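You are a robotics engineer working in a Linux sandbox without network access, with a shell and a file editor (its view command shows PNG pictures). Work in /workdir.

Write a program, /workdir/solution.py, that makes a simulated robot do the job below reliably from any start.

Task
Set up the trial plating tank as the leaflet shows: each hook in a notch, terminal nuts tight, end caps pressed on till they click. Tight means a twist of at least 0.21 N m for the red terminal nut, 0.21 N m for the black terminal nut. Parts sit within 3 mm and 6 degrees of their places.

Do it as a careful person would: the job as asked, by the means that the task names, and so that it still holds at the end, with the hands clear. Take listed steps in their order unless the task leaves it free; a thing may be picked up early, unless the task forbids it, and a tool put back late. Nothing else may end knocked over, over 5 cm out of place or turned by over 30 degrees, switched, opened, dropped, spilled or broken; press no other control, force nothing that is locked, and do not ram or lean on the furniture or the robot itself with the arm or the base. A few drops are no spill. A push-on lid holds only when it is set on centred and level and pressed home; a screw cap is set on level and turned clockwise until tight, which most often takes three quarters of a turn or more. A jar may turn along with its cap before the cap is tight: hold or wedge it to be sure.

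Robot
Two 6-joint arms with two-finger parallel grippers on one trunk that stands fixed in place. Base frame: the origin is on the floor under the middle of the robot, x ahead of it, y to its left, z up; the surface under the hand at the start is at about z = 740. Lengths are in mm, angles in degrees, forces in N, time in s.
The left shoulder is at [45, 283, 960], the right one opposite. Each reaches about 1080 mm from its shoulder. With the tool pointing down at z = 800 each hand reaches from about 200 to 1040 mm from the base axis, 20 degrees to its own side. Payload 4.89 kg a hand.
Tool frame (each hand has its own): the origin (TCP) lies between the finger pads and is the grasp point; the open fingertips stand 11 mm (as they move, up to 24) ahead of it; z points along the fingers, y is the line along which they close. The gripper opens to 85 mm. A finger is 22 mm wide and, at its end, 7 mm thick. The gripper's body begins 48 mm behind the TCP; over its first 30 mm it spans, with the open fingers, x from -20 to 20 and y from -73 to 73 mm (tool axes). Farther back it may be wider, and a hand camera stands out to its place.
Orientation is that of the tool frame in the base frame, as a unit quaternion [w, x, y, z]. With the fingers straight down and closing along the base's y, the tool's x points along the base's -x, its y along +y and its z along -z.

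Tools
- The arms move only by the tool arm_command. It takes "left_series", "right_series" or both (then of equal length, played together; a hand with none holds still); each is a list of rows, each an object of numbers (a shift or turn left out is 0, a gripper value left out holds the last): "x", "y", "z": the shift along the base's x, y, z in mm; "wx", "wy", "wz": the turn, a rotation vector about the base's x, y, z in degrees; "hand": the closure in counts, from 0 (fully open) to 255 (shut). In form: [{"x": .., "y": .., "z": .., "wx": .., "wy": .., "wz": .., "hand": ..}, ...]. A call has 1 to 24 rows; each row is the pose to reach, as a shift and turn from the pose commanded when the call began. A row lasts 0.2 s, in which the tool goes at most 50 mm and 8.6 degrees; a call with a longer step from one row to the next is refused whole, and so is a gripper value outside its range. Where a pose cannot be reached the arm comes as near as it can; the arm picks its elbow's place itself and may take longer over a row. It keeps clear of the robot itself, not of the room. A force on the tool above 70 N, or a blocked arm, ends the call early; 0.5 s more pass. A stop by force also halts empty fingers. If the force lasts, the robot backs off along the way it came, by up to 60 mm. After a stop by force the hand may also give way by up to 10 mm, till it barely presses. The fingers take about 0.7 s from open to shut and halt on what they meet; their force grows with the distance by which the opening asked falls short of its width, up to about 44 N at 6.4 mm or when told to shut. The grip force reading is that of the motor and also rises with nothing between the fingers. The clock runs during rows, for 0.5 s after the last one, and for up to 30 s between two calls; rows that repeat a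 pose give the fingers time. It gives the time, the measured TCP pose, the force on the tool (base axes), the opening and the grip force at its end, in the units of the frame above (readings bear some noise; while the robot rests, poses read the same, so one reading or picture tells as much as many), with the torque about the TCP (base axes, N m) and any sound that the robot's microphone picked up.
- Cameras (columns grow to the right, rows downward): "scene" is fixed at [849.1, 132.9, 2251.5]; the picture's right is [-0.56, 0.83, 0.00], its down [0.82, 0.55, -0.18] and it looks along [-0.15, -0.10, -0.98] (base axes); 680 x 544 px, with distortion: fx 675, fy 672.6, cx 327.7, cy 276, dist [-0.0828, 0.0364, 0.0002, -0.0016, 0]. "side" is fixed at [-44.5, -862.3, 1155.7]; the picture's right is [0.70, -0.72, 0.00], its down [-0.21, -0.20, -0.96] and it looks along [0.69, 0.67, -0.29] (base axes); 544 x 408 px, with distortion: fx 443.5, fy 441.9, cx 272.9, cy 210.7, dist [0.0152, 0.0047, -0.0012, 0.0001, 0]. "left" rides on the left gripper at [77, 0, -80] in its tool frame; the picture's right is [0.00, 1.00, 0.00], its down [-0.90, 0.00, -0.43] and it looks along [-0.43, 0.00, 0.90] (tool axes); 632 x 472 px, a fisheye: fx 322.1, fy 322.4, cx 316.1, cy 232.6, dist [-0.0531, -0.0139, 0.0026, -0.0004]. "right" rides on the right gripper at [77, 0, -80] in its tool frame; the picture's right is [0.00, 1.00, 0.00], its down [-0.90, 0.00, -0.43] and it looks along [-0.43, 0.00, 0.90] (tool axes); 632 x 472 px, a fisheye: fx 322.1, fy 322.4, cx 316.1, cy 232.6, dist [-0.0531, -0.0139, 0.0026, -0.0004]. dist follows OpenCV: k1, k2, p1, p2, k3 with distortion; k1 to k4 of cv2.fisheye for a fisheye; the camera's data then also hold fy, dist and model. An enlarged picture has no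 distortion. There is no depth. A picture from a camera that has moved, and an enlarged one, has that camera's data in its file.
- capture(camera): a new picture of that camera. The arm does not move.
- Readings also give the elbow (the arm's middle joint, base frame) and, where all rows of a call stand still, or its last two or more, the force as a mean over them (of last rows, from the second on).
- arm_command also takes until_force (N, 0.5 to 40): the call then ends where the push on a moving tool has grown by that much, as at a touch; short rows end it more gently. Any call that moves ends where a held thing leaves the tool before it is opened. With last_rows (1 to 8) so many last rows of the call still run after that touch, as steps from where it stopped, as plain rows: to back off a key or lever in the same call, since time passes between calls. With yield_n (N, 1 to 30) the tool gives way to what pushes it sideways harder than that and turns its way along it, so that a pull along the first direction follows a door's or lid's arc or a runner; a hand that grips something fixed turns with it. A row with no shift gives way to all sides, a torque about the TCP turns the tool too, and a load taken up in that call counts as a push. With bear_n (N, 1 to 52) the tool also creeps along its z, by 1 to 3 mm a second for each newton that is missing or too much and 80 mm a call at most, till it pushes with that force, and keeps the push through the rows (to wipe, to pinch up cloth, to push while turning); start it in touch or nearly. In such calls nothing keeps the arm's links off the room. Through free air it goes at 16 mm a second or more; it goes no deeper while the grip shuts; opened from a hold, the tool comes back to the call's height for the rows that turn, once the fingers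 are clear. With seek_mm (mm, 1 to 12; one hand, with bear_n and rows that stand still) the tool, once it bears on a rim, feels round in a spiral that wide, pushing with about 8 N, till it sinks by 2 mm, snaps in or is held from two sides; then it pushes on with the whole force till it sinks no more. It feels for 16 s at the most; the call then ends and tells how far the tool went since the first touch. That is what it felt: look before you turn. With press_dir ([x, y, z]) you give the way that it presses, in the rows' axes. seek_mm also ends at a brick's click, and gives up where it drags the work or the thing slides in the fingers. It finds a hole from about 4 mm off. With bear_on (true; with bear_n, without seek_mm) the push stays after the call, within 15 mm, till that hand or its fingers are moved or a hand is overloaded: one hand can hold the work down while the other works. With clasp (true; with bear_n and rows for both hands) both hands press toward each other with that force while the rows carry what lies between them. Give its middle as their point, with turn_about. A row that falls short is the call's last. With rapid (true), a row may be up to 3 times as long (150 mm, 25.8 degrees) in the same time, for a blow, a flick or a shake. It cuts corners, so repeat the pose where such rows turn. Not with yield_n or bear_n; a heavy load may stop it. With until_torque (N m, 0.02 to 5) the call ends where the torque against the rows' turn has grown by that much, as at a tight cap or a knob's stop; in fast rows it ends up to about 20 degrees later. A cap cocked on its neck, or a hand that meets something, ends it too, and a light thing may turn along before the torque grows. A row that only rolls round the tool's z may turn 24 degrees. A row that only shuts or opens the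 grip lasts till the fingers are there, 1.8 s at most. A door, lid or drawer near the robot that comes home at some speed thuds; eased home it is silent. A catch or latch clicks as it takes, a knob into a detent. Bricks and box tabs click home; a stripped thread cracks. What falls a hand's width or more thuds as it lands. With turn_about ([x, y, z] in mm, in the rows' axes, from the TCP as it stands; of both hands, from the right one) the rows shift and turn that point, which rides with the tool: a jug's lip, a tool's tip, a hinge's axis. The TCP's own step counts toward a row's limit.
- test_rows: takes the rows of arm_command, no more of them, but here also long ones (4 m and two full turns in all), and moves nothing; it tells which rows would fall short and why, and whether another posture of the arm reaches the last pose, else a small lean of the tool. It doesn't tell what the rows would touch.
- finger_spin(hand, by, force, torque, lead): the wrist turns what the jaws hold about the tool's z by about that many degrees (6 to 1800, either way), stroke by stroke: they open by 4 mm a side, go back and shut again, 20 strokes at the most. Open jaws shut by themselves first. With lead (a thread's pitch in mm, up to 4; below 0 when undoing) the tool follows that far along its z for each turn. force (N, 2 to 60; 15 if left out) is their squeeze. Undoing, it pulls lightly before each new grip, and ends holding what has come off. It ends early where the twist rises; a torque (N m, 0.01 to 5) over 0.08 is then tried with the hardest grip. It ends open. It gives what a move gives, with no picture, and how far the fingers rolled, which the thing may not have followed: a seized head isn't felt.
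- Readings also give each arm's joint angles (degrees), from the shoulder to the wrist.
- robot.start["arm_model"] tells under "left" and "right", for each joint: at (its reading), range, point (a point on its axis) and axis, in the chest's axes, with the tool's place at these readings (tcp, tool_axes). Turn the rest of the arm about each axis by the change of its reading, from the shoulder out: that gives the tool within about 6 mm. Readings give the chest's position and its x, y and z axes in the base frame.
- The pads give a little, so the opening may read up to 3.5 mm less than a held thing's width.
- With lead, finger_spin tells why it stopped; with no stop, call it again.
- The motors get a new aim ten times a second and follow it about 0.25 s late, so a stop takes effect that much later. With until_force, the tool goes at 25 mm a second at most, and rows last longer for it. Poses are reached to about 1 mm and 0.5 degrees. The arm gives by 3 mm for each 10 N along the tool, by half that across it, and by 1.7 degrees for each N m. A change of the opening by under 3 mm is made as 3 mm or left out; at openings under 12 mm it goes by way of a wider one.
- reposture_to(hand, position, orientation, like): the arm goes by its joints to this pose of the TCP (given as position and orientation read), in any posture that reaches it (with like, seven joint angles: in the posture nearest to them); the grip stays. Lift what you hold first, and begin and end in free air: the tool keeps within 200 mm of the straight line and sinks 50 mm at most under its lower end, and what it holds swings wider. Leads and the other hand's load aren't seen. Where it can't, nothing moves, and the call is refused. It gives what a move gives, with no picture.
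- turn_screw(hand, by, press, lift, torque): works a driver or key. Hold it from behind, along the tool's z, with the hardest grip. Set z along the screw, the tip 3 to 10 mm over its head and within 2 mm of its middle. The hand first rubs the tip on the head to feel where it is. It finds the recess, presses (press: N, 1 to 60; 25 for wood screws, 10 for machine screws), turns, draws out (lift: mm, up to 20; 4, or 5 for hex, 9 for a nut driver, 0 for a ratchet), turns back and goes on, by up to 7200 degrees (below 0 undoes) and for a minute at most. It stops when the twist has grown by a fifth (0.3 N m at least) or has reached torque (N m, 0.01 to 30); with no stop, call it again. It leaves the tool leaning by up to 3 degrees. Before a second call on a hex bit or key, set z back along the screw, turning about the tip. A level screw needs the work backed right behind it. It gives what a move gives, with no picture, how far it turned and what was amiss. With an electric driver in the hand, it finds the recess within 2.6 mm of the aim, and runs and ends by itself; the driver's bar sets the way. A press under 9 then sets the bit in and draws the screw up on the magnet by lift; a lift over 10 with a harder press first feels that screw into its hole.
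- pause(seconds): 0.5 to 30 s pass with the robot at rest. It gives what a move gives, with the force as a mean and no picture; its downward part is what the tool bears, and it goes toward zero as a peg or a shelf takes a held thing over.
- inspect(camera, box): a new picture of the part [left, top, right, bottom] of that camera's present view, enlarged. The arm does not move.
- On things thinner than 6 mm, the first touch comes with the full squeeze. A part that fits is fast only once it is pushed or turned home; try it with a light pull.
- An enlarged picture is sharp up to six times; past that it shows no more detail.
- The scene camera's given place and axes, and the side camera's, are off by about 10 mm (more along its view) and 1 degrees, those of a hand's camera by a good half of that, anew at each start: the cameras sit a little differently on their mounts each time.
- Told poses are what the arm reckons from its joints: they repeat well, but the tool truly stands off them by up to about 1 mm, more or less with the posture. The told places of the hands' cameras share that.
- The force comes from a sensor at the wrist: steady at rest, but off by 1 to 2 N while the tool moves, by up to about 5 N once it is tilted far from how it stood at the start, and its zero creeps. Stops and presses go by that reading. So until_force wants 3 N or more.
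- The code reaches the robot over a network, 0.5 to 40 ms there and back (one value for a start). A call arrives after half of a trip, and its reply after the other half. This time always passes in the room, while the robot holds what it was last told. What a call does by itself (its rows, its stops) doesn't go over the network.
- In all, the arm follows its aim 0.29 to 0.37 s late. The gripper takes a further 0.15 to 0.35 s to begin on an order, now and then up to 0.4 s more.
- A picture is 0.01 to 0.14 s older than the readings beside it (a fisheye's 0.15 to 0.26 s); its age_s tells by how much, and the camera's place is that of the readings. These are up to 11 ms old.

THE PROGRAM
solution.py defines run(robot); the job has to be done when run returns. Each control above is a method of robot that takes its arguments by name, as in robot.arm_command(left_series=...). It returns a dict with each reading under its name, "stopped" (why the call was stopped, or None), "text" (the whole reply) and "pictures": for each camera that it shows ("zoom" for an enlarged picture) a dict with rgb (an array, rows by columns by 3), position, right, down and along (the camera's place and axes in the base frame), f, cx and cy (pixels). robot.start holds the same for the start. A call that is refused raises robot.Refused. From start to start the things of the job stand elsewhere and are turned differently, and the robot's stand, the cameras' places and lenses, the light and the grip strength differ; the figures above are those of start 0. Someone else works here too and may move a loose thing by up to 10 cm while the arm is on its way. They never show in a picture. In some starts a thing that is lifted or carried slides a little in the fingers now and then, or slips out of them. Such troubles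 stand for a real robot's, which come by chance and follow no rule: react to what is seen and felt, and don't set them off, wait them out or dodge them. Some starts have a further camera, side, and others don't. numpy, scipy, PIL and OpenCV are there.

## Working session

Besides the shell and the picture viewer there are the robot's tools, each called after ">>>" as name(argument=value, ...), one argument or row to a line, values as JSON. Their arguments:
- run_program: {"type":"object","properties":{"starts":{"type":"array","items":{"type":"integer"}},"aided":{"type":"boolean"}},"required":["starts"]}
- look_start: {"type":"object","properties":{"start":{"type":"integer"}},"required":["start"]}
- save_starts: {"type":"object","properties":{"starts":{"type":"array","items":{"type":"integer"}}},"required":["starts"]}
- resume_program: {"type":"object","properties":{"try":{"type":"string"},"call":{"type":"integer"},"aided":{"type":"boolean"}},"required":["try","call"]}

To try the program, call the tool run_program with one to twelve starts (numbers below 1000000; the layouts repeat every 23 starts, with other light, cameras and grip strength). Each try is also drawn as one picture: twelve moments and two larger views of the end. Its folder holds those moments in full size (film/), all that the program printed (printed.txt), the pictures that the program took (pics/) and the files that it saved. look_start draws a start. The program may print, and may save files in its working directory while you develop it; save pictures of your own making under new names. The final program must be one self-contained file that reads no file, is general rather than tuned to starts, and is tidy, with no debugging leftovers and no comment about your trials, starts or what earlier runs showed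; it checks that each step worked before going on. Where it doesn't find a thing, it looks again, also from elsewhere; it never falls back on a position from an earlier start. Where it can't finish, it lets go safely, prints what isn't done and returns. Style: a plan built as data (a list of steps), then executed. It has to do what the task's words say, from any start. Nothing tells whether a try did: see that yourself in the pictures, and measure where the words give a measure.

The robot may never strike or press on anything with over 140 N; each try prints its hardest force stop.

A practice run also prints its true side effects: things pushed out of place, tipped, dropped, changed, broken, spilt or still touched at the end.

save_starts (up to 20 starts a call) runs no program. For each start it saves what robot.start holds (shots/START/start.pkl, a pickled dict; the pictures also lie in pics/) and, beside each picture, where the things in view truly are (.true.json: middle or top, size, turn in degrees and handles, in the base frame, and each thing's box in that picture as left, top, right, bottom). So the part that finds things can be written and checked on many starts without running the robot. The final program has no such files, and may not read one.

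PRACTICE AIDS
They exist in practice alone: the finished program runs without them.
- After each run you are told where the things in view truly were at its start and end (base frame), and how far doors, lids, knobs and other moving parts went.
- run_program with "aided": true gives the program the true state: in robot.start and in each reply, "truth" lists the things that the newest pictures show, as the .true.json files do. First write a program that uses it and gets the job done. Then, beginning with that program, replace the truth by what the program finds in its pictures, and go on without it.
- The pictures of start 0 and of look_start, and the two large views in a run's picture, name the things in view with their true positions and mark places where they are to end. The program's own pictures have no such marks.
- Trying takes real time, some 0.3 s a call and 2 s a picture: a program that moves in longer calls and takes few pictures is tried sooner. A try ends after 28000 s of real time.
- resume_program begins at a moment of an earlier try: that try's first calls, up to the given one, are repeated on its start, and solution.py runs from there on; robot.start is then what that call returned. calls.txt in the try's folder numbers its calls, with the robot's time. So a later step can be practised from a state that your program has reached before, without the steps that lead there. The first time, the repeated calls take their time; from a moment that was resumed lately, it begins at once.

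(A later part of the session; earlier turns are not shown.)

```bash
cd /workdir; cat src/50_lines.py; cat src/60_scout.py
```

```text
# ---------------------------------------------------------------------------------------------
# Calibrating the hand cameras, and raising edges to lines in space
# ---------------------------------------------------------------------------------------------

def landmarks(view):
    """Pixels and descriptors of features, taken from the picture as if seen from straight above."""
    ray = view.rays(view.size / 2)
    spot = view.eye + ray * (BENCH + 40 - view.eye[2]) / ray[2]
    pitch = 0.8 * norm(spot - view.eye) / view.f
    plane = np.array([[0, pitch, spot[0] - 450 * pitch], [pitch, 0, spot[1] - 450 * pitch], [0, 0, spot[2]]])
    lens = np.array([[view.f, 0, view.centre[0]], [0, view.f, view.centre[1]], [0, 0, 1]])
    warp = lens @ view.pose[:3, :3].T @ (plane - np.outer(view.eye, EZ))
    grey = cv2.cvtColor(view.rgb, cv2.COLOR_RGB2GRAY)
    inside = np.zeros_like(grey)
    inside[6:-36, 6:-6] = 255
    flags = cv2.INTER_LINEAR | cv2.WARP_INVERSE_MAP
    flat = cv2.warpPerspective(grey, warp, (900, 900), flags=flags, borderMode=cv2.BORDER_REPLICATE)
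    sift = cv2.SIFT_create(contrastThreshold=0.012, enable_precise_upscale=True)
    found = sift.detect(flat, cv2.warpPerspective(inside, warp, (900, 900), flags=flags))
    upright = {k.pt: cv2.KeyPoint(*k.pt, k.size, 0, k.response, k.octave) for k in found if k.size < 14}
    if len(upright) < 3:
        return np.zeros((0, 2)), np.zeros((0, 128))
    found, words = sift.compute(flat, list(upright.values()))
    pixels = cv2.perspectiveTransform(np.array([k.pt for k in found])[None], warp)[0]
    return pixels, np.sqrt(words / (words.sum(1, keepdims=True) + 1e-6))


def common_landmarks(views):
    """Pairs of view numbers, and the two sight lines (camera frames) of a feature that both show."""
    marks = [landmarks(view) for view in views]
    pairs, sights = [], []
    for i, j in itertools.combinations([k for k in range(len(views)) if len(marks[k][0])], 2):
        a, b, base = views[i].rays(marks[i][0]), views[j].rays(marks[j][0]), views[j].eye - views[i].eye
        alike = marks[i][1] @ marks[j][1].T * (np.abs(unit(np.cross(a, base)) @ b.T) < 0.04)
        partner, (second, best) = alike.argmax(1), np.sort(alike, 1)[:, -2:].T
        for k in np.nonzero((alike.argmax(0)[partner] == np.arange(len(a))) & (best > 0.9)
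                            & (1 - best < 0.55 * (1 - second)))[0]:
            u, v = a[k], b[partner[k]]
            ranges = np.linalg.lstsq(np.c_[u, -v], base, rcond=None)[0]
            if ranges.min() > 100 and -30 < views[i].eye[2] + ranges[0] * u[2] - BENCH < 500 and u @ v < 0.995:
                pairs.append((i, j))
                sights.append((u @ views[i].pose[:3, :3], v @ views[j].pose[:3, :3]))
    return np.array(pairs), np.array(sights)


def calibrate(arms, views):
    """Find each camera's true mount and each joint's true zero: features must meet in space."""
    pairs, sights = common_landmarks(views)
    if len(pairs) < 100:
        raise Setback("too few features to calibrate the cameras")
    told, hands = np.array([view.told for view in views]), np.array([view.hand for view in views])
    spreads = np.array([6] * 3 + [0.015] * 3 + [0.07] * 6)

    def misses(x):
        cameras = np.empty_like(told)
        for arm, values in zip(arms, x.reshape(2, 12) * spreads):
            arm.mount, arm.zeros = nudged(MOUNT, values[:6], MOUNT[:3, 3]), values[6:]
            cameras[hands == arm.name] = arm.corrected(told[hands == arm.name]) @ arm.mount
        T = cameras[pairs]
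        rays, base = (T[..., :3, :3] @ sights[..., None])[..., 0], T[:, 1, :3, 3] - T[:, 0, :3, 3]
        normals = np.cross(rays, base[:, None])
        return 520 * (normals[:, 0] * rays[:, 1]).sum(1) / norm(normals.reshape(-1, 6))

    x = np.zeros(24)
    for scale in (8, 4, 2, 1, 0.6, 0.4, 0.4, 0.4, 0.4):
        miss = misses(x)
        J = np.stack([(misses(x + step * 1e-3) - miss) / 1e-3 for step in np.eye(24)], 1)
        weight = 1 / (1 + (miss / scale) ** 2) ** 2 / max(scale, 0.5) ** 2
        x -= np.linalg.solve(J.T @ (J * weight[:, None]) + np.eye(24), J.T @ (weight * miss) + x)
    if np.median(np.abs(misses(x))) > 1.5:
        raise Setback("the cameras' pictures do not agree")
    for view in views:
        arms[HANDS.index(view.hand)].place(view)


def segments(view):
    """Sight lines to both ends of each straight edge in a picture."""
    lab = cv2.cvtColor(cv2.GaussianBlur(view.rgb, (0, 0), 0.6), cv2.COLOR_RGB2LAB)
    finder = cv2.createLineSegmentDetector(cv2.LSD_REFINE_STD, 1.0, 0.6, 0.9)
    taken, kept = np.zeros(lab.shape[:2], np.uint8), [np.zeros((0, 2, 2))]
    for channel in (lab[..., 0], lab[..., 2]):
        found = finder.detect(channel)[0]
        ends = np.zeros((0, 2, 2)) if found is None else found.reshape(-1, 2, 2)
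        ends = ends[norm(ends[:, 1] - ends[:, 0]) > 9]
        along = np.clip(np.linspace(ends[:, 0], ends[:, 1], 9).round().astype(int), 0, view.size - 1)
        kept.append(ends[taken[along[..., 1], along[..., 0]].mean(0) < 0.6])
        cv2.polylines(taken, list(ends.round().astype(np.int32)), False, 1, 3)
    return view.rays(np.concatenate(kept))


def raise_lines(views, top, votes=2.3):
    """Lines in space (ends) and their weights, from the edges on which enough views agree."""
    rays = [segments(view).astype(np.float32) for view in views]
    normals = [unit(np.cross(r[:, 0], r[:, 1])).astype(np.float32) for r in rays]
    centres = np.array([view.eye + view.rays(view.size / 2) * (view.eye[2] - top) for view in views])
    lines, weights = [], []
    for i, view in enumerate(views):
        guesses = [np.zeros((0, 6))]
        for j, other in enumerate(views):
            base = (other.eye - view.eye).astype(np.float32)
            if norm(base) < 25 or norm(centres[i] - centres[j]) > 430:
                continue
            slopes = rays[i] @ normals[j].T
            with np.errstate(divide="ignore", invalid="ignore"):
                ranges = (normals[j] @ base) / slopes
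                height = float(view.eye[2] - top) + ranges * rays[i][:, :, 2:]
            p, q = np.nonzero(((ranges > 80) & (height > -8) & (height < 400)).all(1)
                              & (np.abs(normals[i] @ normals[j].T) < 0.992))
            seen = unit(ranges[p, :, q][..., None] * rays[i][p] - base)
            run = rays[j][q, 1] - rays[j][q, 0]
            at = ((seen - rays[j][q, :1]) * run[:, None]).sum(2) / (run * run).sum(1)[:, None]
            length, shared = np.ptp(at, axis=1), np.minimum(at.max(1), 1) - np.maximum(at.min(1), 0)
            keep = (shared > 0.5 * np.minimum(length, 1)) & (shared > 0.2 * np.maximum(length, 1))
            p, q = p[keep], q[keep]
            guesses.append(np.c_[p, np.full(len(p), j), ranges[p, :, q], slopes[p, :, q]])
        guesses = np.concatenate(guesses)
        guesses = guesses[np.argsort(guesses[:, 0], kind="stable")]
        for group in np.split(guesses, np.nonzero(np.diff(guesses[:, 0]))[0] + 1):
            if len(group) < votes:
                continue
            ranges, slopes = group[:, 2:4], group[:, 4:]
            agree = np.maximum(0, 1 - (np.abs((ranges[:, None] - ranges) * slopes).max(2) / 0.9) ** 2)
            score = np.maximum.reduceat(agree, np.r_[0, np.nonzero(np.diff(group[:, 1]))[0] + 1], axis=1).sum(1)
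            if score.max() >= votes:
                trust = agree[score.argmax()][:, None] * slopes ** 2
                lines.append(view.eye + ((trust * ranges).sum(0) / trust.sum(0))[:, None] * rays[i][int(group[0, 0])])
                weights.append(score.max())
    return merged(np.array(lines).reshape(-1, 2, 3), np.array(weights))


def merged(lines, weights):
    """One line for each bundle of lines that run together."""
    lengths, ways = norm(lines[:, 1] - lines[:, 0]), unit(lines[:, 1] - lines[:, 0])
    left, result = np.ones(len(lines), bool), []
    for k in np.argsort(-weights * np.sqrt(lengths)):
        if left[k]:
            near = np.nonzero(left & (np.abs(ways @ ways[k]) > 0.99))[0]
            at = (lines[near] - lines[k, 0]) @ ways[k]
            off = norm(lines[near] - lines[k, 0] - at[..., None] * ways[k]).max(1)
            bundle = (off < 1.6) & (at.max(1) > 1) & (at.min(1) < lengths[k] - 1)
            left[near[bundle]] = False
            span = np.percentile(at[bundle].min(1), 20), np.percentile(at[bundle].max(1), 80)
            result.append(np.r_[(lines[k, 0] + np.outer(span, ways[k])).ravel(), weights[k] * np.sqrt(bundle.sum())])
    result = np.array(result).reshape(-1, 7)
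    return result[:, :6].reshape(-1, 2, 3), result[:, 6]


def along_lines(lines, pitch):
    """Points along lines, and the number of the line of each."""
    counts = np.maximum(1, np.round(norm(lines[:, 1] - lines[:, 0]) / pitch)).astype(int)
    whose = np.repeat(np.arange(len(lines)), counts)
    share = (np.arange(len(whose)) - np.repeat(np.cumsum(counts) - counts, counts) + 0.5) / counts[whose]
    return lines[whose, 0] + share[:, None] * (lines[whose, 1] - lines[whose, 0]), whose


# ---------------------------------------------------------------------------------------------
# Looking: the overview, close looks, and the search for what is missing
# ---------------------------------------------------------------------------------------------

OVERVIEW = {  # the camera's place, the spot of the bench that it looks at, its heading
    "right": [((420, -200, 1200), (560, -150), 0), ((380, -20, 1170), (600, -130), -20),
              ((560, 50, 1230), (680, -120), -60), ((620, -150, 1250), (760, -200), -30),
              ((760, -100, 1270), (900, -170), 0), ((780, -330, 1260), (930, -380), 0),
              ((740, -430, 1260), (900, -620), -30), ((780, -620, 1260), (900, -540), 20),
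              ((600, -680, 1220), (880, -620), 10), ((620, -620, 1220), (720, -450), 80),
              ((420, -620, 1170), (600, -420), 60), ((560, -480, 1220), (490, -340), 100),
              ((400, -500, 1220), (500, -480), 0), ((350, -380, 1170), (600, -330), 30),
              ((450, -300, 1170), (820, -150), 10), ((600, -380, 1250), (760, -400), 0),
              ((480, -330, 1200), (620, -500), -45), ((600, -280, 1220), (480, -280), -70)],
    "left": [((420, 200, 1200), (560, 200), 0), ((380, 20, 1170), (620, 130), 20), ((560, -50, 1230), (700, 120), 60),
             ((560, 160, 1220), (490, 20), -100), ((450, 200, 1170), (820, 50), -10), ((620, 150, 1250), (760, 200), 30),
             ((760, 130, 1270), (880, 130), 0), ((720, 330, 1260), (880, 500), 40), ((600, 380, 1250), (760, 330), 0),
             ((760, 560, 1260), (880, 480), -20), ((620, 600, 1220), (740, 350), -80),
             ((420, 620, 1170), (620, 380), -60), ((350, 380, 1170), (600, 330), -30)],
}
UNSEEN = Shape([box((200, 1500), 1500, (0, 900)), box((800, 1500), 1500, (0, 1000)), box((880, 1500), 1500, (0, 1120))],
               grain=900)
LIKELY, SURE, CONFIRMED = 0.44, 0.57, 0.46


def disc(middle, radius):
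    return middle + np.vstack([radius * bearing(np.arange(0, 360, 30)), radius / 2 * bearing(np.arange(15, 360, 60)), [0 * EZ]])


class Scout:
    def __init__(self, rig):
        self.rig, self.world = rig, rig.world

    def missing(self):
        counts = {kind: count - len(self.world.all(kind)) for kind, count in STOCK.items()}
        return {kind: count for kind, count in counts.items() if count > 0}

    def overview(self):
        views = []
        for arm in self.rig.arms:
            if not arm.other.parked:
                arm.other.park()
            for eye, spot, way in OVERVIEW[arm.name]:
                with suppress(Setback):
                    arm.travel(arm.aimed(np.array(eye, float), np.array([*spot, BENCH]), way, 17))
                    views.append(arm.picture())
        return views

    def survey(self):
        """Calibrate the cameras and find everything."""
        self.world.things = [Thing("unseen", UNSEEN, np.eye(4))]
        views = self.overview()
        calibrate(self.rig.arms, views)
        self.world.things = []
        finder = Finder(self.world, views)
        for kind in FIXTURES:
            finder.find(kind, 1, LIKELY)
        if not self.world.all("tank"):
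            raise Setback("the tank was not found")
        found = self.harvest(finder, LIKELY)
        self.note_clutter(finder)
        self.follow_up(finder, found)
        self.note_clutter(finder)

    def harvest(self, finder, least):
        """Find what is missing in these views; what was found may account for what hid another."""
        found = []
        while True:
            new = [thing for kind, count in self.missing().items() if kind not in FIXTURES
                   for thing in finder.find(kind, count, least - 0.08 * (kind == "thermometer"))]
            found += new
            if not any(thing.kind in HANGERS for thing in new):
                return found

    def note_clutter(self, finder):
        """Take strong lines that nothing accounts for as the tops of other things; tall ones reach to the wall."""
        lines, weights = finder.unexplained(400)
        points, whose = along_lines(lines, 5)
        height, gap = points[:, 2] - self.world.top, self.world.gaps(points, 0, far=200, bench=False, clutter=False)
        apart = (np.abs(points[:, 1] - self.world.tank.middle[1]) > 330) & (gap > 45)
        points = points[(height > 3) & (gap > 9) & (weights[whose] > np.where(apart, 3.2, np.where(height < 30, 6, 14)))]
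        tall = points[points[:, 2] > self.world.top + 40]
        tall = tall[self.world.gaps(tall, 0, far=60, bench=False, clutter=False) > 45]
        cells = np.unique((tall // 12).astype(int), axis=0) * 12 + 6
        backs = [np.array([x, y, z]) + (back, 0, -drop) for x, y, z in cells for drop in np.arange(0, z - self.world.top, 20)
                 for back in (range(0, 200, 25) if x > self.wall - 260 else (0,))]
        self.world.clutter = cKDTree(np.vstack([points, np.unique(np.array(backs).reshape(-1, 3) // 8, axis=0) * 8 + 4]))

    @property
    def wall(self):
        shelves = self.world.all("shelf")
        return shelves[0].pose[0, 3] + 225 if shelves else self.world.tank.middle[0] + 400

    def follow_up(self, finder, found, wanted=None):
        """Look closely at doubtful finds, then at the likeliest places for what is still missing."""
        for thing in sorted(found, key=lambda thing: thing.score):
            if thing.score < SURE and thing in self.world.things:
                self.confirm(thing)
        x, y = np.meshgrid(np.arange(330, self.wall - 10, 20), np.arange(-700, 560, 20))
        cells = np.c_[x.ravel(), y.ravel(), np.full(x.size, self.world.top + 14)]
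        cells = cells[self.world.gaps(cells, 0, bench=False, clutter=False) > 1]
        for shelf in self.world.all("shelf"):
            under = apply(inverse(shelf.pose), cells)
            cells = cells[(under[:, 0] < 60) | (np.abs(under[:, 1]) > 215)]
        blind = np.clip(1 - sum(view.sees(cells, self.world.things) for view in finder.views) / 7, 0.02, 1)
        unvisited, around = np.ones(len(cells)), cdist(cells, cells) < 75
        for _ in range(14):
            kinds = [kind for kind in self.missing() if kind not in FIXTURES and wanted in (None, kind)]
            if not kinds:
                return
            lines, weights = finder.lines
            points, whose = along_lines(lines, 5)
            hints = [(points, np.minimum(weights[whose], 8) / 12 * (points[:, 2] < self.world.top + 120))]
            hints += [(spot[None], 14 / (2 + rank)) for kind in kinds if kind in NUTS + ("cap",)
                      for rank, spot in enumerate(finder.spots(SPOTS.get(kind, "pale"))[:4])]
            signs = sum(((cdist(cells[:, :2], p[:, :2]) < 14) * w).sum(1) for p, w in hints)
            kin = [group for group in (HANGERS + NUTS + ("cap", "rack"), INSTRUMENTS + BARS + ("stand",))
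                   if set(group) & set(kinds)]
            kin = np.array([thing.middle for thing in self.world.all("tank", *sum(kin, ()))])
            promise = (blind + np.minimum(signs, 3)) * unvisited * np.exp(-cdist(cells, kin).min(1) / 130)
            near = around[(around @ promise).argmax()]
            place = np.average(cells[near], 0, promise[near] + 1e-9)
            unvisited[norm(cells - place) < 85] *= 0.12
            self.comb(place, 85, cells[near][np.argsort(-promise[near])[:24]])

    def comb(self, place, radius, points=None, views=()):
        """Look at a place from all sides and find what is missing there."""
        ring = disc(place, radius)
        views = list(views) + self.look(ring if points is None else points, 6, ring, views)
        found = self.harvest(Finder(self.world, views), CONFIRMED) if len(views) > 2 else []
        for thing in found:
            if thing.score < SURE - 0.05 and norm(thing.middle - place) > 20:
                self.confirm(thing, False)

    def search(self, kind, place):
        """Find a lost part again: round the place, else over the whole bench."""
        self.comb(np.array([place[0], place[1], self.world.top + 14]), 140)
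        if kind in self.missing():
            finder = Finder(self.world, self.overview())
            self.follow_up(finder, self.harvest(finder, LIKELY), kind)

    def confirm(self, thing, comb=True):
        """Look closely at a thing and mend its pose; if it is not there, forget it and look round."""
        points = apply(thing.pose, thing.shape.points)
        frame_points = np.vstack([points, disc(thing.middle, 45)])
        views, points = [], points[::max(1, len(points) // 40)]
        for count in (3, 2):
            views += self.look(points, count, frame_points, views, (thing,))
            best = Finder(self.world, views).best_twin([thing.kind], thing.pose, (thing,))
            if best.score > CONFIRMED + 0.05 * (count == 3):
                thing.pose, thing.score = best.pose, best.score
                self.refresh(views, thing)
                return True
        self.world.things.remove(thing)
        if comb:
            self.comb(np.array([*thing.middle[:2], self.world.top + 14]), 110, None, views)
        return False

    def refresh(self, views, *but):
        """Mend the poses of other loose things that these views show well."""
        finder = Finder(self.world, views)
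        for thing in self.world.without(*but):
            if thing.kind in STOCK and thing.kind not in FIXTURES and not thing.seat:
                points = apply(thing.pose, thing.shape.points[::7])
                if sum(view.sees(points, self.world.without(thing)).mean() > 0.6 for view in views) > 2:
                    better = finder.tested(thing.kind, thing.pose, False, (thing,))
                    if better.score > SURE - 0.05:
                        thing.pose, thing.score = better.pose, better.score

    def viewpoints(self, arm, points, frame_points, count, earlier, skip):
        """Tool poses from which an arm's camera sees the points from different sides, and their worth."""
        target = (frame_points.min(0) + frame_points.max(0)) / 2
        ways = np.array([bearing(a) * np.sin(t) + EZ * np.cos(t) for t in np.radians((9, 24, 40, 56))
                         for a in np.arange(0, 360, 60 if t < 0.2 else 24)])
        nearest = max(230, 2.3 * norm(frame_points - target).max())
        eyes = np.vstack([target + ways * (nearest + further) for further in (0, 100, 220)])
        poses = arm.aimed(eyes[:, None], target, np.arange(0, 360, 45))
        q = arm.joints(poses)
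        usable = np.isfinite(q[..., 0]) & (poses[..., 2, 2] < -0.45)
        others = [thing for thing in self.world.without(*skip)
                  if thing.kind in FIXTURES + ("leaflet",) or norm(thing.middle - target) < thing.shape.radius + 70]
        seen = np.ones((len(eyes), len(points)), bool)
        for other in others:
            local = inverse(other.pose)
            seen &= ~other.shape.hides(np.tile(apply(local, points), (len(eyes), 1)),
                                       np.repeat(apply(local, eyes), len(points), 0)).reshape(seen.shape)
        ways, need = unit(eyes - target), np.ones(len(points))
        merit = (nearest / norm(eyes - target)) ** 0.6 * (0.7 + 0.3 * ways[:, 2])
        for view in earlier:
            merit *= np.clip(angle_between(ways, view.eye - target) / 35, 0.1, 1)
        chosen, worth, last = [], 0, arm.angles
        while len(chosen) < count and usable.any():
            gain = merit * (seen @ need + 0.01) * usable.any(1)
            k = gain.argmax()
            options = np.nonzero(usable[k])[0]
            gap = arm.clearance(q[k, options], False)
            usable[k] = False
            if gap.max() > 18:
                effort = norm((q[k, options] - last) * (1, 1, 1, 1, 1, 0.7)) + 1e3 * (gap < 18) - 4 * gap
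                chosen.append(poses[k, options[effort.argmin()]])
                last, worth, need = q[k, options[effort.argmin()]], worth + gain[k], need * np.where(seen[k], 0.65, 1)
                merit *= np.clip(angle_between(ways, ways[k]) / 35, 0.1, 1)
        return chosen, worth

    def look(self, points, count, frame_points=None, earlier=(), skip=(), arms=None):
        """Pictures of the points from different sides, with the frame's points in them."""
        frame_points = points if frame_points is None else frame_points
        plans = [(arm, *self.viewpoints(arm, points, frame_points, count, earlier, skip))
                 for arm in arms or self.rig.arms if not arm.held]
        arm, poses, _ = max(plans, key=lambda plan: plan[2] * (1 if plan[0].parked else 1.15))
        views = []
        while poses:
            with suppress(Setback):
                arm.travel(poses.pop(int(norm(arm.joints(np.array(poses)) - arm.angles).argmin())))
                views.append(arm.picture(frame_points))
        return views
```

```bash
cd /workdir; cat src/55_detect.py
```

```text
# ---------------------------------------------------------------------------------------------
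# Finding things: guesses from corners, rods and spots of colour, tested against the pictures
# ---------------------------------------------------------------------------------------------

def corners(lines, reach):
    """For each two lines at right angles: their frame, the gap between them, and their spans in it."""
    ways, middles = unit(lines[:, 1] - lines[:, 0]), lines.mean(1)
    a, b = np.nonzero((np.abs(ways @ ways.T) < 0.1) & (cdist(middles, middles) < reach))
    longer = norm(lines[a, 1] - lines[a, 0]) > 0.8 * norm(lines[b, 1] - lines[b, 0])
    a, b = a[longer], b[longer]
    R = frame(np.cross(ways[a], ways[b]), ways[a])
    origin = middles[a] + ways[a] * ((middles[b] - middles[a]) * ways[a]).sum(1, keepdims=True)
    spans = np.stack([((lines[k] - origin[:, None]) * R[:, None, :, axis]).sum(2) for axis, k in enumerate((a, b))], 1)
    return pose(R, origin), ((middles[b] - origin) * R[:, :, 2]).sum(1), spans


def distinct(poses, shape, count, apart=4.0):
    """The first so many poses that differ from each other."""
    marks, kept = apply(poses, np.array([shape.bounds[0], shape.bounds[1], shape.middle + 20 * EX])), []
    left = np.ones(len(poses), bool)
    while left.any() and len(kept) < count:
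        kept.append(left.argmax())
        left &= norm(marks - marks[kept[-1]]).max(1) > apart
    return poses[kept]


def corner_guesses(shape, lines, weights, shortest, admits, count):
    """Poses that lay two edges of the shape on two of the lines, best first by the other lines they meet."""
    edges = shape.lines[norm(shape.lines[:, 1] - shape.lines[:, 0]) > shortest]
    own, own_gaps, own_spans = corners(np.vstack([edges, edges[:, ::-1]]), 1e4)
    lengths = norm(lines[:, 1] - lines[:, 0])
    usable = np.nonzero((lengths > shortest) & (lengths < 2.1 * shape.radius))[0]
    poses = [np.zeros((0, 4, 4))]
    for T, gap, spans in zip(*corners(lines[usable[np.argsort(-weights[usable])[:350]]], 1.2 * shape.radius)):
        k = np.nonzero(np.abs(own_gaps - gap) < 1.6)[0]
        shared = np.minimum(own_spans[k, :, 1], spans[:, 1]) - np.maximum(own_spans[k, :, 0], spans[:, 0])
        alike = (shared > 0.8 * np.ptp(spans, axis=1)) & (shared > 0.3 * np.ptp(own_spans[k], axis=2))
        poses.append(T @ inverse(own[k[alike.all(1)]]))
    poses = np.concatenate(poses)
    poses = poses[admits(poses)]
    cell, low = 1.2, shape.bounds[0] - 4
    high = np.minimum(shape.bounds[1], shape.lines.max((0, 1))) + 4
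    low = np.maximum(low, shape.lines.min((0, 1)) - 4)
    grid = np.zeros(((high - low) / cell).astype(int) + 1, np.uint8)
    for line in shape.lines:
        first, last = ((line.min(0) - low) / cell - 0.8).astype(int), ((line.max(0) - low) / cell + 1.8).astype(int)
        grid[tuple(map(slice, first, last))] |= np.uint8(1 << np.abs(line[1] - line[0]).argmax())
    points, whose = along_lines(lines, shape.radius / 14)
    ways, worth = unit(lines[:, 1] - lines[:, 0])[whose], np.minimum(weights, 12)[whose]
    middles, score = apply(poses, shape.middle[None])[:, 0], np.zeros(len(poses))
    patches = np.unique((middles // 25) @ (1, 1e3, 1e6), return_inverse=True)[1]
    for patch in range(patches.max(initial=-1) + 1):
        members = np.nonzero(patches == patch)[0]
        near = norm(points - middles[members].mean(0)) < shape.radius + 15
        for k in np.array_split(members, len(members) // 300 + 1):
            at = np.clip(((apply(inverse(poses[k]), points[near]) - low) / cell).astype(int), 0, np.array(grid.shape) - 1)
            bits = (np.abs(ways[near] @ poses[k, :3, :3]) > 0.985) @ (1, 2, 4)
            score[k] = ((grid[at[..., 0], at[..., 1], at[..., 2]] & bits) > 0) @ worth[near]
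    return distinct(poses[np.argsort(-score)[:20000]], shape, count)


def rod_guesses(shape, lines, weights):
    """Poses that lay an instrument's rod along one of the lines."""
    length, poses = -shape.bounds[0, 2], [np.zeros((0, 4, 4))]
    spans = norm(lines[:, 1] - lines[:, 0])
    for k in [k for k in np.argsort(-weights * spans) if 22 < spans[k] < length + 5][:24]:
        for near, far in (lines[k], lines[k, ::-1]):
            axis = unit(near - far)
            poses.append(pose(frame(axis, np.cross(axis, (0.6, 0.1, 0.8))),
                              near + np.outer(np.arange(0, max(length - spans[k], 1), 6), axis)))
    return np.concatenate(poses)


def spot_guesses(shape, spot, top):
    """Poses of a round part whose head is at the spot: upright, upside down or lying."""
    head = np.array([0, 0, min(shape.bounds[1, 2] / 2, 13)])
    length = head[2] - shape.bounds[0, 2]
    rise = np.clip((spot[2] - top - 3) / length, 0, 0.9) if length > 40 else 0
    lying = bearing(np.arange(0, 360, 8 if length > 40 else 30)) * np.sqrt(1 - rise ** 2) + rise * EZ
    R = frame(np.vstack([EZ, -EZ, lying]), (0.6, 0.1, 0.8))
    return pose(R, spot - R @ head)


def colour_spots(views, top):
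    """Points in space at which several views show a small round patch of each tint."""
    peaks = {tint: [] for tint in ("red", "dark", "pale")}
    for number, view in enumerate(views):
        size = 7.5 * view.f / ((view.eye[2] - top) / max(-view.rays(view.size / 2)[2], 0.4))
        shrink = min(1, 4 / size)
        lab = cv2.resize(view.lab(), None, fx=shrink, fy=shrink, interpolation=cv2.INTER_AREA)
        for tint, (blend, least) in zip(peaks, (((0, 1, 0), 5), ((-1, 0, -0.5), 5), ((0.1, 0, -1), 0.9))):
            smooth = cv2.GaussianBlur(lab @ np.float32(blend), (0, 0), size * shrink)
            xx, yy, xy = (cv2.Sobel(smooth, cv2.CV_32F, *order) / 4 for order in ((2, 0), (0, 2), (1, 1)))
            bulge = (-(xx + yy) / 2 - np.hypot((xx - yy) / 2, xy)) * 2 * (size * shrink) ** 2
            rows, columns = np.nonzero((bulge == cv2.dilate(bulge, np.ones((9, 9)))) & (bulge > least))
            best = np.argsort(-bulge[rows, columns])[:30]
            rays = view.rays((np.c_[columns, rows][best] + 0.5) / shrink - 0.5)
            peaks[tint] += [np.r_[number, view.eye, ray, b] for ray, b in zip(rays, bulge[rows, columns][best])]
    return {tint: crossings(np.array(rays).reshape(-1, 8), top) for tint, rays in peaks.items()}


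def crossings(rays, top, within=5.0):
    """Points that sight lines (view number, eye, direction, strength) of at least three views
    pass, each with the sum of their strengths."""
    number, eye, way = rays[:, 0], rays[:, 1:4], rays[:, 4:7]
    a, b = np.nonzero((number[:, None] < number) & (way @ way.T < 0.985))
    normal = np.cross(way[a], way[b])
    ranges = (np.cross(eye[b] - eye[a], way[b]) * normal).sum(1) / (normal * normal).sum(1)
    points = eye[a] + way[a] * ranges[:, None]
    points = points[(np.abs(((eye[b] - eye[a]) * unit(normal)).sum(1)) < within) & (ranges > 80)
                    & (points[:, 2] > top) & (points[:, 2] < top + 170)]
    ranges = points @ way.T - (eye * way).sum(1)
    votes = np.maximum(1 - (cdist(points, eye, "sqeuclidean") - ranges ** 2) / (1.4 * within) ** 2, 0)
    found = []
    while len(points) and len(found) < 60 and votes.sum(1).max() > 2.1:
        used = votes[votes.sum(1).argmax()] > 0
        across = np.eye(3) - way[used, :, None] * way[used, None]
        found.append((np.linalg.solve(across.sum(0), (across @ eye[used, :, None]).sum(0))[:, 0], rays[used, 7].sum()))
        votes[:, used] = 0
    return found


def tint_of(shape, T, views, others):
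    """What a thing at this pose looks to be made of."""
    points, colours = apply(T, shape.cores), [np.zeros((0, 3))]
    for view in views:
        columns, rows = view.project(points[view.sees(points, others)])[0].round().astype(int).T
        colours.append(view.rgb[rows, columns] + 4.0)
    colours = np.concatenate(colours)
    if not len(colours):
        return None
    level = np.median([np.percentile(view.rgb[::16, ::16, 1], 75) for view in views])
    green, blue, light = np.median(np.c_[colours[:, 1:] / colours[:, :2], colours[:, 1] / level], axis=0)
    if green < 0.74:
        return "red" if blue > 0.8 else "copper"
    if blue < 0.62:
        return "brass"
    return "blue" if green > 1.35 and blue > 1.25 else "dark" if light < 0.55 else "pale"


TINTS = {"heater": ("red",), "air pipe": ("blue",), "thermometer": ("pale", "dark"), "anode bar": ("copper", "red"),
         "cathode bar": ("brass",), "red nut": ("red", "copper"), "black nut": ("dark",), "cap": ("pale",),
         "panel": ("brass",), "anode": ("pale", "dark")}
SPOTS = {"heater": "red", "red nut": "red", "black nut": "dark"}


def twins(kind, T):
    """The pose and others that look much like it."""
    middle = SHAPES[kind].middle
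    if kind in HANGERS:
        turns = [((0, 9.8, 0), EZ, 180), ((0, 9.8, -69.5), EY, 180), ((0, 9.8, -69.5), EX, 180)]
        turns += [((0, 9.8, -103.5), EX, angle) for angle in (-12, -6, 6, 12)]
    elif kind in BARS:
        turns = [(middle, EX, angle) for angle in (90, 180, 270)]
    elif kind == "heater":
        turns = [(middle, EZ, angle) for angle in range(30, 180, 30)]
    else:
        turns = [] if kind in INSTRUMENTS + FIXTURES else [(middle, EX, 180)]
    return [T] + [T @ shift(*point) @ turn(axis, angle) @ shift(*np.negative(point)) for point, axis, angle in turns]


class Finder:
    """Finds things in one set of views."""

    def __init__(self, world, views):
        self.world, self.views = world, views
        self._lines = self._spots = None

    @property
    def lines(self):
        return self.unexplained(170)

    def unexplained(self, height):
        """Those lines in space, up to a height, that no known thing accounts for."""
        if self._lines is None:
            self._lines = raise_lines(self.views, self.world.top, 2.3 if len(self.views) > 9 else 1.7)
        lines, weights = self._lines
        points = np.linspace(lines[:, 0], lines[:, 1], 5, axis=1)
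        gap = np.min([np.full(points.shape[:2], 99)] + [thing.shape.distance(apply(inverse(thing.pose), points))
                                                         for thing in self.world.things], 0)
        free = ((gap < 1.8).sum(1) < 4) & (points[..., 2].min(1) < self.world.top + height)
        return lines[free], weights[free]

    def spots(self, tint):
        """Spots of a tint that no known thing accounts for, the plainest first."""
        if self._spots is None:
            self._spots = colour_spots(self.views, self.world.top)
        found = [(strength / (1 + sum(view.sees(spot[None], self.world.things)[0] for view in self.views)), spot)
                 for spot, strength in self._spots[tint] if 2 < self.world.gaps(spot[None], 0, bench=False, clutter=False)[0]
                 and self.world.gaps(spot[None], 0)[0] < 24]
        return [spot for _, spot in sorted(found, key=lambda pair: -pair[0])]

    def possible(self, kind, poses, give=4.0, skip=()):
        """Which poses stand in nothing else, and do not float."""
        if kind in FIXTURES:
            return (poses[:, 2, 2] > 0.997) & (np.abs(poses[:, 2, 3] - self.world.top) < 7)
        shape = SHAPES[kind]
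        skin = apply(poses, shape.sparse_skin)
        lowest = skin[..., 2].min(1) - self.world.top
        result = (lowest > -give) & (lowest < 150)
        cores = apply(poses[result], shape.cores)
        result[result] = ((self.world.clearance(skin[result], 0, skip, far=22) < 20)
                          & (self.world.clearance(cores, 0, skip, far=2, clutter=False) > 1.5 - give))
        return result

    def showing(self, shape, T, others, count):
        """The views that show most of a thing, from different sides."""
        points = apply(T, shape.points[::max(1, len(shape.points) // 24)])
        worth = np.array([view.sees(points, others).mean() for view in self.views])
        ways, chosen = unit(np.array([view.eye for view in self.views]) - points.mean(0)), []
        while len(chosen) < count and worth.max() > 0.04:
            chosen.append(worth.argmax())
            worth = worth * np.clip(angle_between(ways, ways[chosen[-1]]) / 30, 0.3, 1)
            worth[chosen] = 0
        return [self.views[k] for k in chosen]

    def tested(self, kind, T, rough=False, skip=()):
        """The thing that a guess leads to; its score is 0 if that cannot be."""
        shape, others = SHAPES[kind], self.world.without(*skip)
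        views = self.showing(shape, T, others, 4 if rough else 12)
        slack = (20, 20, 5, 0.05, 0.05, 30) if kind in FIXTURES else FREE
        thin = max(1, len(shape.points) // (70 if rough else 500))
        T, tally = fit(shape, T, views, others, (3, 1.5, 0.8) if rough else (2, 1.2, 0.7, 0.5), slack, thin=thin)
        sound = len(views) > 1 and self.possible(kind, T[None], 2.5, skip)[0]
        sound = sound and (kind in FIXTURES or tint_of(shape, T, views, others) in TINTS[kind])
        return Thing(kind, shape, T, support(tally) * sound)

    def best_twin(self, kinds, T, skip=()):
        found = [self.tested(kind, twin, False, skip) for kind in kinds for twin in twins(kind, T)
                 if self.possible(kind, twin[None], 6, skip)[0]]
        return max(found, key=lambda thing: thing.score, default=Thing(kinds[0], SHAPES[kinds[0]], T))

    def guesses(self, kind):
        shape, top = SHAPES[kind], self.world.top
        if len(shape.boxes):
            shortest, count = (30, 10) if kind in FIXTURES else (8, 70 if kind in HANGERS else 25)
            return corner_guesses(shape, *self.lines, shortest, lambda poses: self.possible(kind, poses), count)
        probe = SHAPES["cap"]
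        places = [pose(None, spot - probe.middle) for spot in self.spots(SPOTS.get(kind, "pale"))[:14]]
        spots = [T[:3, 3] + probe.middle for T in places if tint_of(
            probe, T, self.showing(probe, T, self.world.things, 6), self.world.things) in TINTS[kind]]
        poses = [np.zeros((0, 4, 4))] + [spot_guesses(shape, spot, top) for spot in spots[:3 if kind in INSTRUMENTS else 8]]
        if kind in INSTRUMENTS:
            poses.append(rod_guesses(shape, *self.lines))
        poses = np.concatenate(poses)
        return poses[self.possible(kind, poses, 6)]

    def find(self, kind, count, least):
        """Add up to so many things of a kind to the world, and give them."""
        holes = [stand.pose @ shift(0, y, 110.2) for stand in self.world.all("stand") for y in (-58, 0, 58)]
        found = []
        for guesses in ([lambda _: holes] if kind in INSTRUMENTS else []) + [self.guesses]:
            rough = [self.tested(kind, T, True) for T in guesses(kind)] if len(found) < count else []
            for guess in sorted(rough, key=lambda thing: -thing.score)[:count + 8]:
                if (len(found) < count and guess.score > least - 0.1 and self.possible(kind, guess.pose[None], 2.5)[0]
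                        and all(norm(guess.middle - other.middle) > 9 for other in self.world.all(kind))):
                    thing = self.best_twin([kind], guess.pose)
                    if thing.score > least:
                        self.add(thing)
                        found.append(thing)
        return found

    def add(self, thing):
        self.world.things.append(thing)
        if thing.kind == "tank":
            self.world.top = thing.pose[2, 3]
        if thing.kind == "shelf":
            self.world.things.append(Thing("leaflet", SHAPES["leaflet"], thing.pose @ LEAFLET_ON_SHELF))
```

```bash
cd /workdir; cat w/mk.py w/trace.py w/s3.py w/lib.py w/t5.py; cat runs/010_start1/trace.txt | cut -c1-160 | head -120
```

```text
import glob,sys
def source(): return ''.join(open(f).read() for f in sorted(glob.glob('/workdir/src/*.py')))
if __name__=='__main__':
    s=source()
    for f in sys.argv[1:]: s+='\n\n'+open(f).read()
    open('/workdir/solution.py','w').write(s.rstrip()+'\n'); compile(s,'solution.py','exec'); print(s.count('\n'),'lines')
# ---- dev tracing (never in the final program)
import json as _json, time as _time, pickle as _pickle, traceback as _tb
_LOG=dict(views=[]); _OUT=open('trace.txt','w'); _T0=_time.time(); _RIG=[]; _DEPTH=[0]; _TAG=['over']; _CALLS=[0]
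def _fmt(v):
    if isinstance(v,Thing): return '<%s %s z%s s%.2f>'%(v.kind,np.round(v.middle).astype(int).tolist() if v.pose is not None else '',np.round(v.pose[:3,2],2).tolist(),v.score)
    if isinstance(v,Arm): return v.name
    if isinstance(v,np.ndarray): return str(np.round(v[:3,3],1).tolist()) if v.shape==(4,4) else str(np.round(v,2).tolist()) if v.size<7 else 'arr'
    if isinstance(v,(list,tuple)): return '['+' '.join(map(_fmt,v))+']' if len(v)<8 and not any(isinstance(x,View) for x in v) else 'n%d'%len(v)
    if isinstance(v,(float,np.floating)): return '%.2f'%v
    if isinstance(v,(str,int,bool,np.bool_,type(None))): return str(v)
    return getattr(v,'label',type(v).__name__)
def trace(*a):
    _OUT.write('%4d c%d p%d %s%s\n'%(_RIG[0].readings['time_s'] if _RIG else 0,_CALLS[0],len(_LOG['views']),' '*_DEPTH[0],' '.join(map(_fmt,a)))); _OUT.flush()
def _wrap(cls,name,before=True):
    f=getattr(cls,name)
    def g(self,*a,**k):
        if before: trace('>',name,*a)
        _DEPTH[0]+=1
        try: r=f(self,*a,**k)
        except Setback as e: _DEPTH[0]-=1; trace('!',name,str(e)); raise
        _DEPTH[0]-=1
        if r is not None and (before or len(r)): trace('=',name,r)
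        return r
    setattr(cls,name,g)
_pic=Arm.picture
def _picture(self,*a,**k):
    v=_pic(self,*a,**k); _CALLS[0]+=1
    _LOG['views'].append(dict(hand=self.name,tag='over' if not a else 'close',pos=self.reading('position').tolist(),opening=self.opening,call=_CALLS[0])); return v
Arm.picture=_picture
_call=Rig.call
def _rcall(self,name,**k):
    if not _RIG: _RIG.append(self)
    r=_call(self,name,**k); _CALLS[0]+=1
    if r['stopped'] and 'until_force' not in k: trace('STOPPED',name,str(r['stopped']))
    return r
Rig.call=_rcall
def dump(rig,name='state'):
    _json.dump(_LOG,open('log.json','w'))
    _pickle.dump(dict(things=[(t.kind,t.pose,t.score,getattr(t.seat,'label',None)) for t in rig.world.things],top=rig.world.top,cal=[(a.mount,a.zeros) for a in rig.arms],clutter=None if rig.world.clutter is None else rig.world.clutter.data),open(name+'.pkl','wb'))
for _n in ('confirm','comb','search'): _wrap(Scout,_n)
_wrap(Finder,'find',False)
_wrap(Arm,'travel',False)
def run(robot):
    rig=Rig(robot); scout=Scout(rig)
    try: scout.survey()
    except Exception: trace(_tb.format_exc()); print(_tb.format_exc()[-300:])
    dump(rig); print(scout.missing(),int(_time.time()-_T0),int(_time.process_time()))
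import glob,json,pickle,sys,time,os,types
sys.path.insert(0,'/workdir/w')
import mk
open('/workdir/w/_sol.py','w').write(mk.source())
from _sol import *
import _sol as sol
from sheet import sheet
np.set_printoptions(precision=2,suppress=True,linewidth=170)
def loadview(f,arm,pos,opening=85):
    j=json.load(open(f[:-3]+'json')); j['rgb']=cv2.imread(f)[:,:,::-1].copy(); v=View(j,arm.name,pose(frame(j['along'],j['right'])@MOUNT[:3,:3].T,pos)); v.name=f
    v.blinds=[Thing('fingers',finger_shape(opening),None)]; arm.place(v); return v
def draw(v,things,others=(),crop=None,up=1):
    im=v.rgb[:,:,::-1].copy(); im=cv2.resize(im,None,fx=up,fy=up,interpolation=cv2.INTER_CUBIC); allp=[]
    for k,t in enumerate(things):
        p,_=visible_edges(t.shape,t.pose,v,[o for o in others if o is not t])
        px=(v.project(apply(t.pose,p))[0]+0.5)*up-0.5; allp+=list(px)
        for q in px: cv2.circle(im,tuple((q*16).astype(int)),20,[(255,0,255),(0,255,0),(255,128,0),(0,0,255)][k%4],-1,cv2.LINE_AA,4)
    if crop and allp:
        a=np.array(allp); c=(a.min(0)+a.max(0))/2; h=int((a.max(0)-a.min(0)).max()/2*1.15+10)
        im=cv2.getRectSubPix(im,(2*h,2*h),tuple(map(float,c)))
    return im
def truth(s):
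    seen={}
    for f in glob.glob(f'/workdir/shots/{s%23}/pics/*.true.json'):
        for th in json.load(open(f))['things']: seen[(th['name'],tuple(th['centre']))]=th
    return list(seen.values())
class FakeRobot:
    def __init__(s,k): s.start=pickle.load(open(f'/workdir/shots/{k%23}/start.pkl','rb'))
def startof(d): return int(d.rstrip('/').split('start')[-1])
def loadrun(d):
    """uncalibrated views of a survey run: rig, overview views, finger views"""
    rig=Rig(FakeRobot(startof(d))); fs=sorted(glob.glob(d+'/pics/*zoom.png'),key=lambda f:int(os.path.basename(f).split('_')[0]))
    if os.path.exists(d+'/log.json'): meta=json.load(open(d+'/log.json'))['views']
    else: meta=[dict(hand=m[0],tag='over',opening=85,pos=m[1][0]) for m in pickle.load(open(d+'/views.pkl','rb'))]
    out={}
    for f,m in zip(fs,meta):
        v=loadview(f,rig.arms[m['hand']=='left'],m['pos'],m['opening']); v.meta=m; out.setdefault(m['tag'],[]).append(v)
    return rig,out
def plot_lines(L,W,things=(),out='w/a.png',x=(330,1130),y=(-750,600),s=1.4,pts=None):
    im=np.full((int((x[1]-x[0])*s),int((y[1]-y[0])*s),3),255,np.uint8)
    P=lambda X:(np.stack([y[1]-X[...,1],x[1]-X[...,0]],-1)*s*16).astype(int)
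    for X,w in zip(L,W):
        c=cv2.applyColorMap(np.uint8([[np.clip((X[:,2].mean()-735)/160*255,0,255)]]),cv2.COLORMAP_TURBO)[0,0].tolist(); p=P(X)
        cv2.line(im,tuple(p[0]),tuple(p[1]),c,1,cv2.LINE_AA,4)
    if pts is not None:
        for p in P(pts): cv2.circle(im,tuple(p),16,(0,160,0),-1,cv2.LINE_AA,4)
    for t in things:
        for p in P(apply(t.pose,t.shape.points)): cv2.circle(im,tuple(p),10,(255,0,255),-1,cv2.LINE_AA,4)
        cv2.putText(im,'%s %.2f'%(t.kind[:7],t.score),tuple(P(t.middle)//16),0,0.4,(0,0,0),1)
    if out: cv2.imwrite(out,im)
    return im

def prepared(d):
    """calibrated overview with its lines (cached)"""
    rig,V=loadrun(d); views=V['over']
    if not os.path.exists(d+'/prep.pkl'):
        calibrate(rig.arms,views); L,W=raise_lines(views,BENCH); pickle.dump(([(a.mount,a.zeros) for a in rig.arms],L,W),open(d+'/prep.pkl','wb'))
    cal,L,W=pickle.load(open(d+'/prep.pkl','rb'))
    for a,c in zip(rig.arms,cal): a.mount,a.zeros=c
    for vs in V.values():
        for v in vs: rig.arms[v.hand=='left'].place(v)
    return rig,V,L,W
def load_things(rig,d,drop=()):
    rig.world.things=[Thing(k,SHAPES[k],T,s) for k,T,s in pickle.load(open(d+'/things.pkl','rb')) if k not in drop]; rig.world.top=rig.world.tank.pose[2,3]
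from lib import *
STOCK={"tank":1,"shelf":1,"rack":1,"stand":1,"rest":1,"heater":1,"air pipe":1,"anode bar":2,"cathode bar":1,"panel":3,"anode":4,"red nut":2,"black nut":1,"thermometer":1,"cap":3}
NAMES={'trial tank':'tank','nickel anode':'anode','brass test panel':'panel','immersion heater':'heater','stem thermometer':'thermometer','red terminal nut':'red nut','end cap':'cap','black terminal nut':'black nut'}
def compare(world,s):
    out=[]
    for th in truth(s):
        k=NAMES.get(th['name'],th['name']); c=[t for t in world.all(k)]
        if not c: out.append(f'{k}:MISSING'); continue
        t=min(c,key=lambda t:norm(t.middle-th['centre'])); e=norm(t.middle-th['centre']); ti=angle_between(t.pose[:3,2],EZ)-th['tilt']
        if e>3 or abs(ti)>6: out.append(f"{k}{th['centre']} tilt {th['tilt']}: off {e:.0f} {ti:.0f}")
    return out
if __name__=='__main__':
  for d in sys.argv[1:]:
    rig,V,L,W=prepared(d); F=Finder(rig.world,V['over']); F._lines=L,W; sol.DEBUG.clear(); print(d)
    for k,n in STOCK.items():
        t=time.time(); F.find(k,n); print('  ',k,len(rig.world.all(k)),'/',n,*sol.DEBUG.get(k,[])[:12],'%.1fs'%(time.time()-t))
    print(compare(rig.world,startof(d)))
    plot_lines(*F.lines,rig.world.things); pickle.dump([(t.kind,t.pose,t.score) for t in rig.world.things],open(d+'/things.pkl','wb'))
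  13 c13 p4 ! travel the right arm cannot reach that
  13 c13 p4 ! travel the right arm cannot reach that
  16 c16 p5 ! travel the right arm cannot reach that
  72 c65 p21 ! travel the left arm cannot reach that
  89 c83 p27 = find [<tank [622, -178, 811] z[-0.0, 0.0, 1.0] s0.68>]
  89 c83 p27 = find [<shelf [1013, -169, 1489] z[0.0, 0.0, 1.0] s0.61>]
  89 c83 p27 = find [<rack [676, -469, 797] z[0.0, 0.0, 1.0] s0.67>]
  89 c83 p27 = find [<stand [567, 226, 795] z[0.0, 0.0, 1.0] s0.67>]
  89 c83 p27 = find [<heater [625, 236, 820] z[-0.0, 0.0, 1.0] s0.58>]
  89 c83 p27 = find [<air pipe [567, 226, 816] z[0.0, 0.0, 1.0] s0.55>]
  89 c83 p27 = find [<anode bar [656, 64, 762] z[0.0, 0.0, 1.0] s0.66> <anode bar [662, 22, 762] z[-0.0, 0.01, 1.0] s0.64>]
  89 c83 p27 = find [<cathode bar [649, 106, 762] z[0.0, 0.0, 1.0] s0.59>]
  89 c83 p27 = find [<panel [746, -471, 749] z[-0.74, 0.6, 0.3] s0.58> <panel [523, -407, 751] z[-0.98, 0.22, 0.0] s0.59> <panel [467, -105, 760] z[0.15, 0.97, 
  89 c83 p27 = find [<anode [508, -483, 744] z[0.43, 0.88, 0.21] s0.57> <anode [700, -401, 749] z[-0.94, 0.18, 0.29] s0.57>]
  89 c83 p27 = find [<red nut [442, -287, 750] z[-0.0, 0.01, 1.0] s0.58>]
  89 c83 p27 = find [<thermometer [615, 421, 759] z[-1.0, -0.0, 0.0] s0.42>]
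  89 c83 p27 = find [<cap [397, -133, 748] z[-0.01, 0.02, 1.0] s0.60>]
  89 c83 p27 = find [<anode [764, -361, 778] z[-0.65, 0.03, 0.76] s0.59>]
  89 c83 p27 > confirm <thermometer [615, 421, 759] z[-1.0, -0.0, 0.0] s0.42>
 139 c98 p32  > comb [614.84, 421.1, 753.88] 110 None n5
 174 c118 p38   = find [<thermometer [715, 343, 762] z[0.9, 0.43, -0.11] s0.57>]
 174 c118 p38 = confirm False
 174 c118 p38 > confirm <air pipe [567, 226, 816] z[0.0, 0.0, 1.0] s0.55>
 221 c128 p41 = confirm True
 221 c128 p41 > confirm <panel [467, -105, 760] z[0.15, 0.97, -0.2] s0.56>
 232 c137 p44 = confirm True
 232 c137 p44 > confirm <anode [700, -401, 749] z[-0.94, 0.18, 0.29] s0.57>
 252 c147 p47 = confirm True
 252 c147 p47 > confirm <anode [508, -483, 744] z[0.43, 0.88, 0.21] s0.57>
 265 c156 p50 = confirm True
 265 c156 p50 > comb [572.3, -416.05, 753.88] 85 arr
 296 c176 p56 > comb [499.87, -90.41, 753.88] 85 arr
 334 c195 p62 > comb [718.89, -414.59, 753.88] 85 arr
 364 c213 p68 > comb [715.38, -180.12, 753.88] 85 arr
 397 c231 p74  = find [<anode [768, -178, 744] z[-0.18, -0.96, 0.21] s0.68>]
 397 c231 p74 > comb [796.24, -281.85, 753.88] 85 arr
 422 c249 p80 > comb [657.73, -526.48, 753.88] 85 arr
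 453 c268 p86 > comb [807.84, -101.85, 753.88] 85 arr
 491 c289 p92 > comb [588.15, 15.89, 753.88] 85 arr
 516 c308 p98 > comb [529.39, -234.86, 753.88] 85 arr
 548 c326 p104 > comb [482.7, -367.67, 753.88] 85 arr
 573 c345 p110 > comb [454.61, -530.33, 753.88] 85 arr
 600 c363 p116 > comb [709.6, 52.38, 753.88] 85 arr
 629 c383 p122 > comb [661.79, -329.27, 753.88] 85 arr
 664 c403 p128 > comb [799.49, -461.28, 753.88] 85 arr
```

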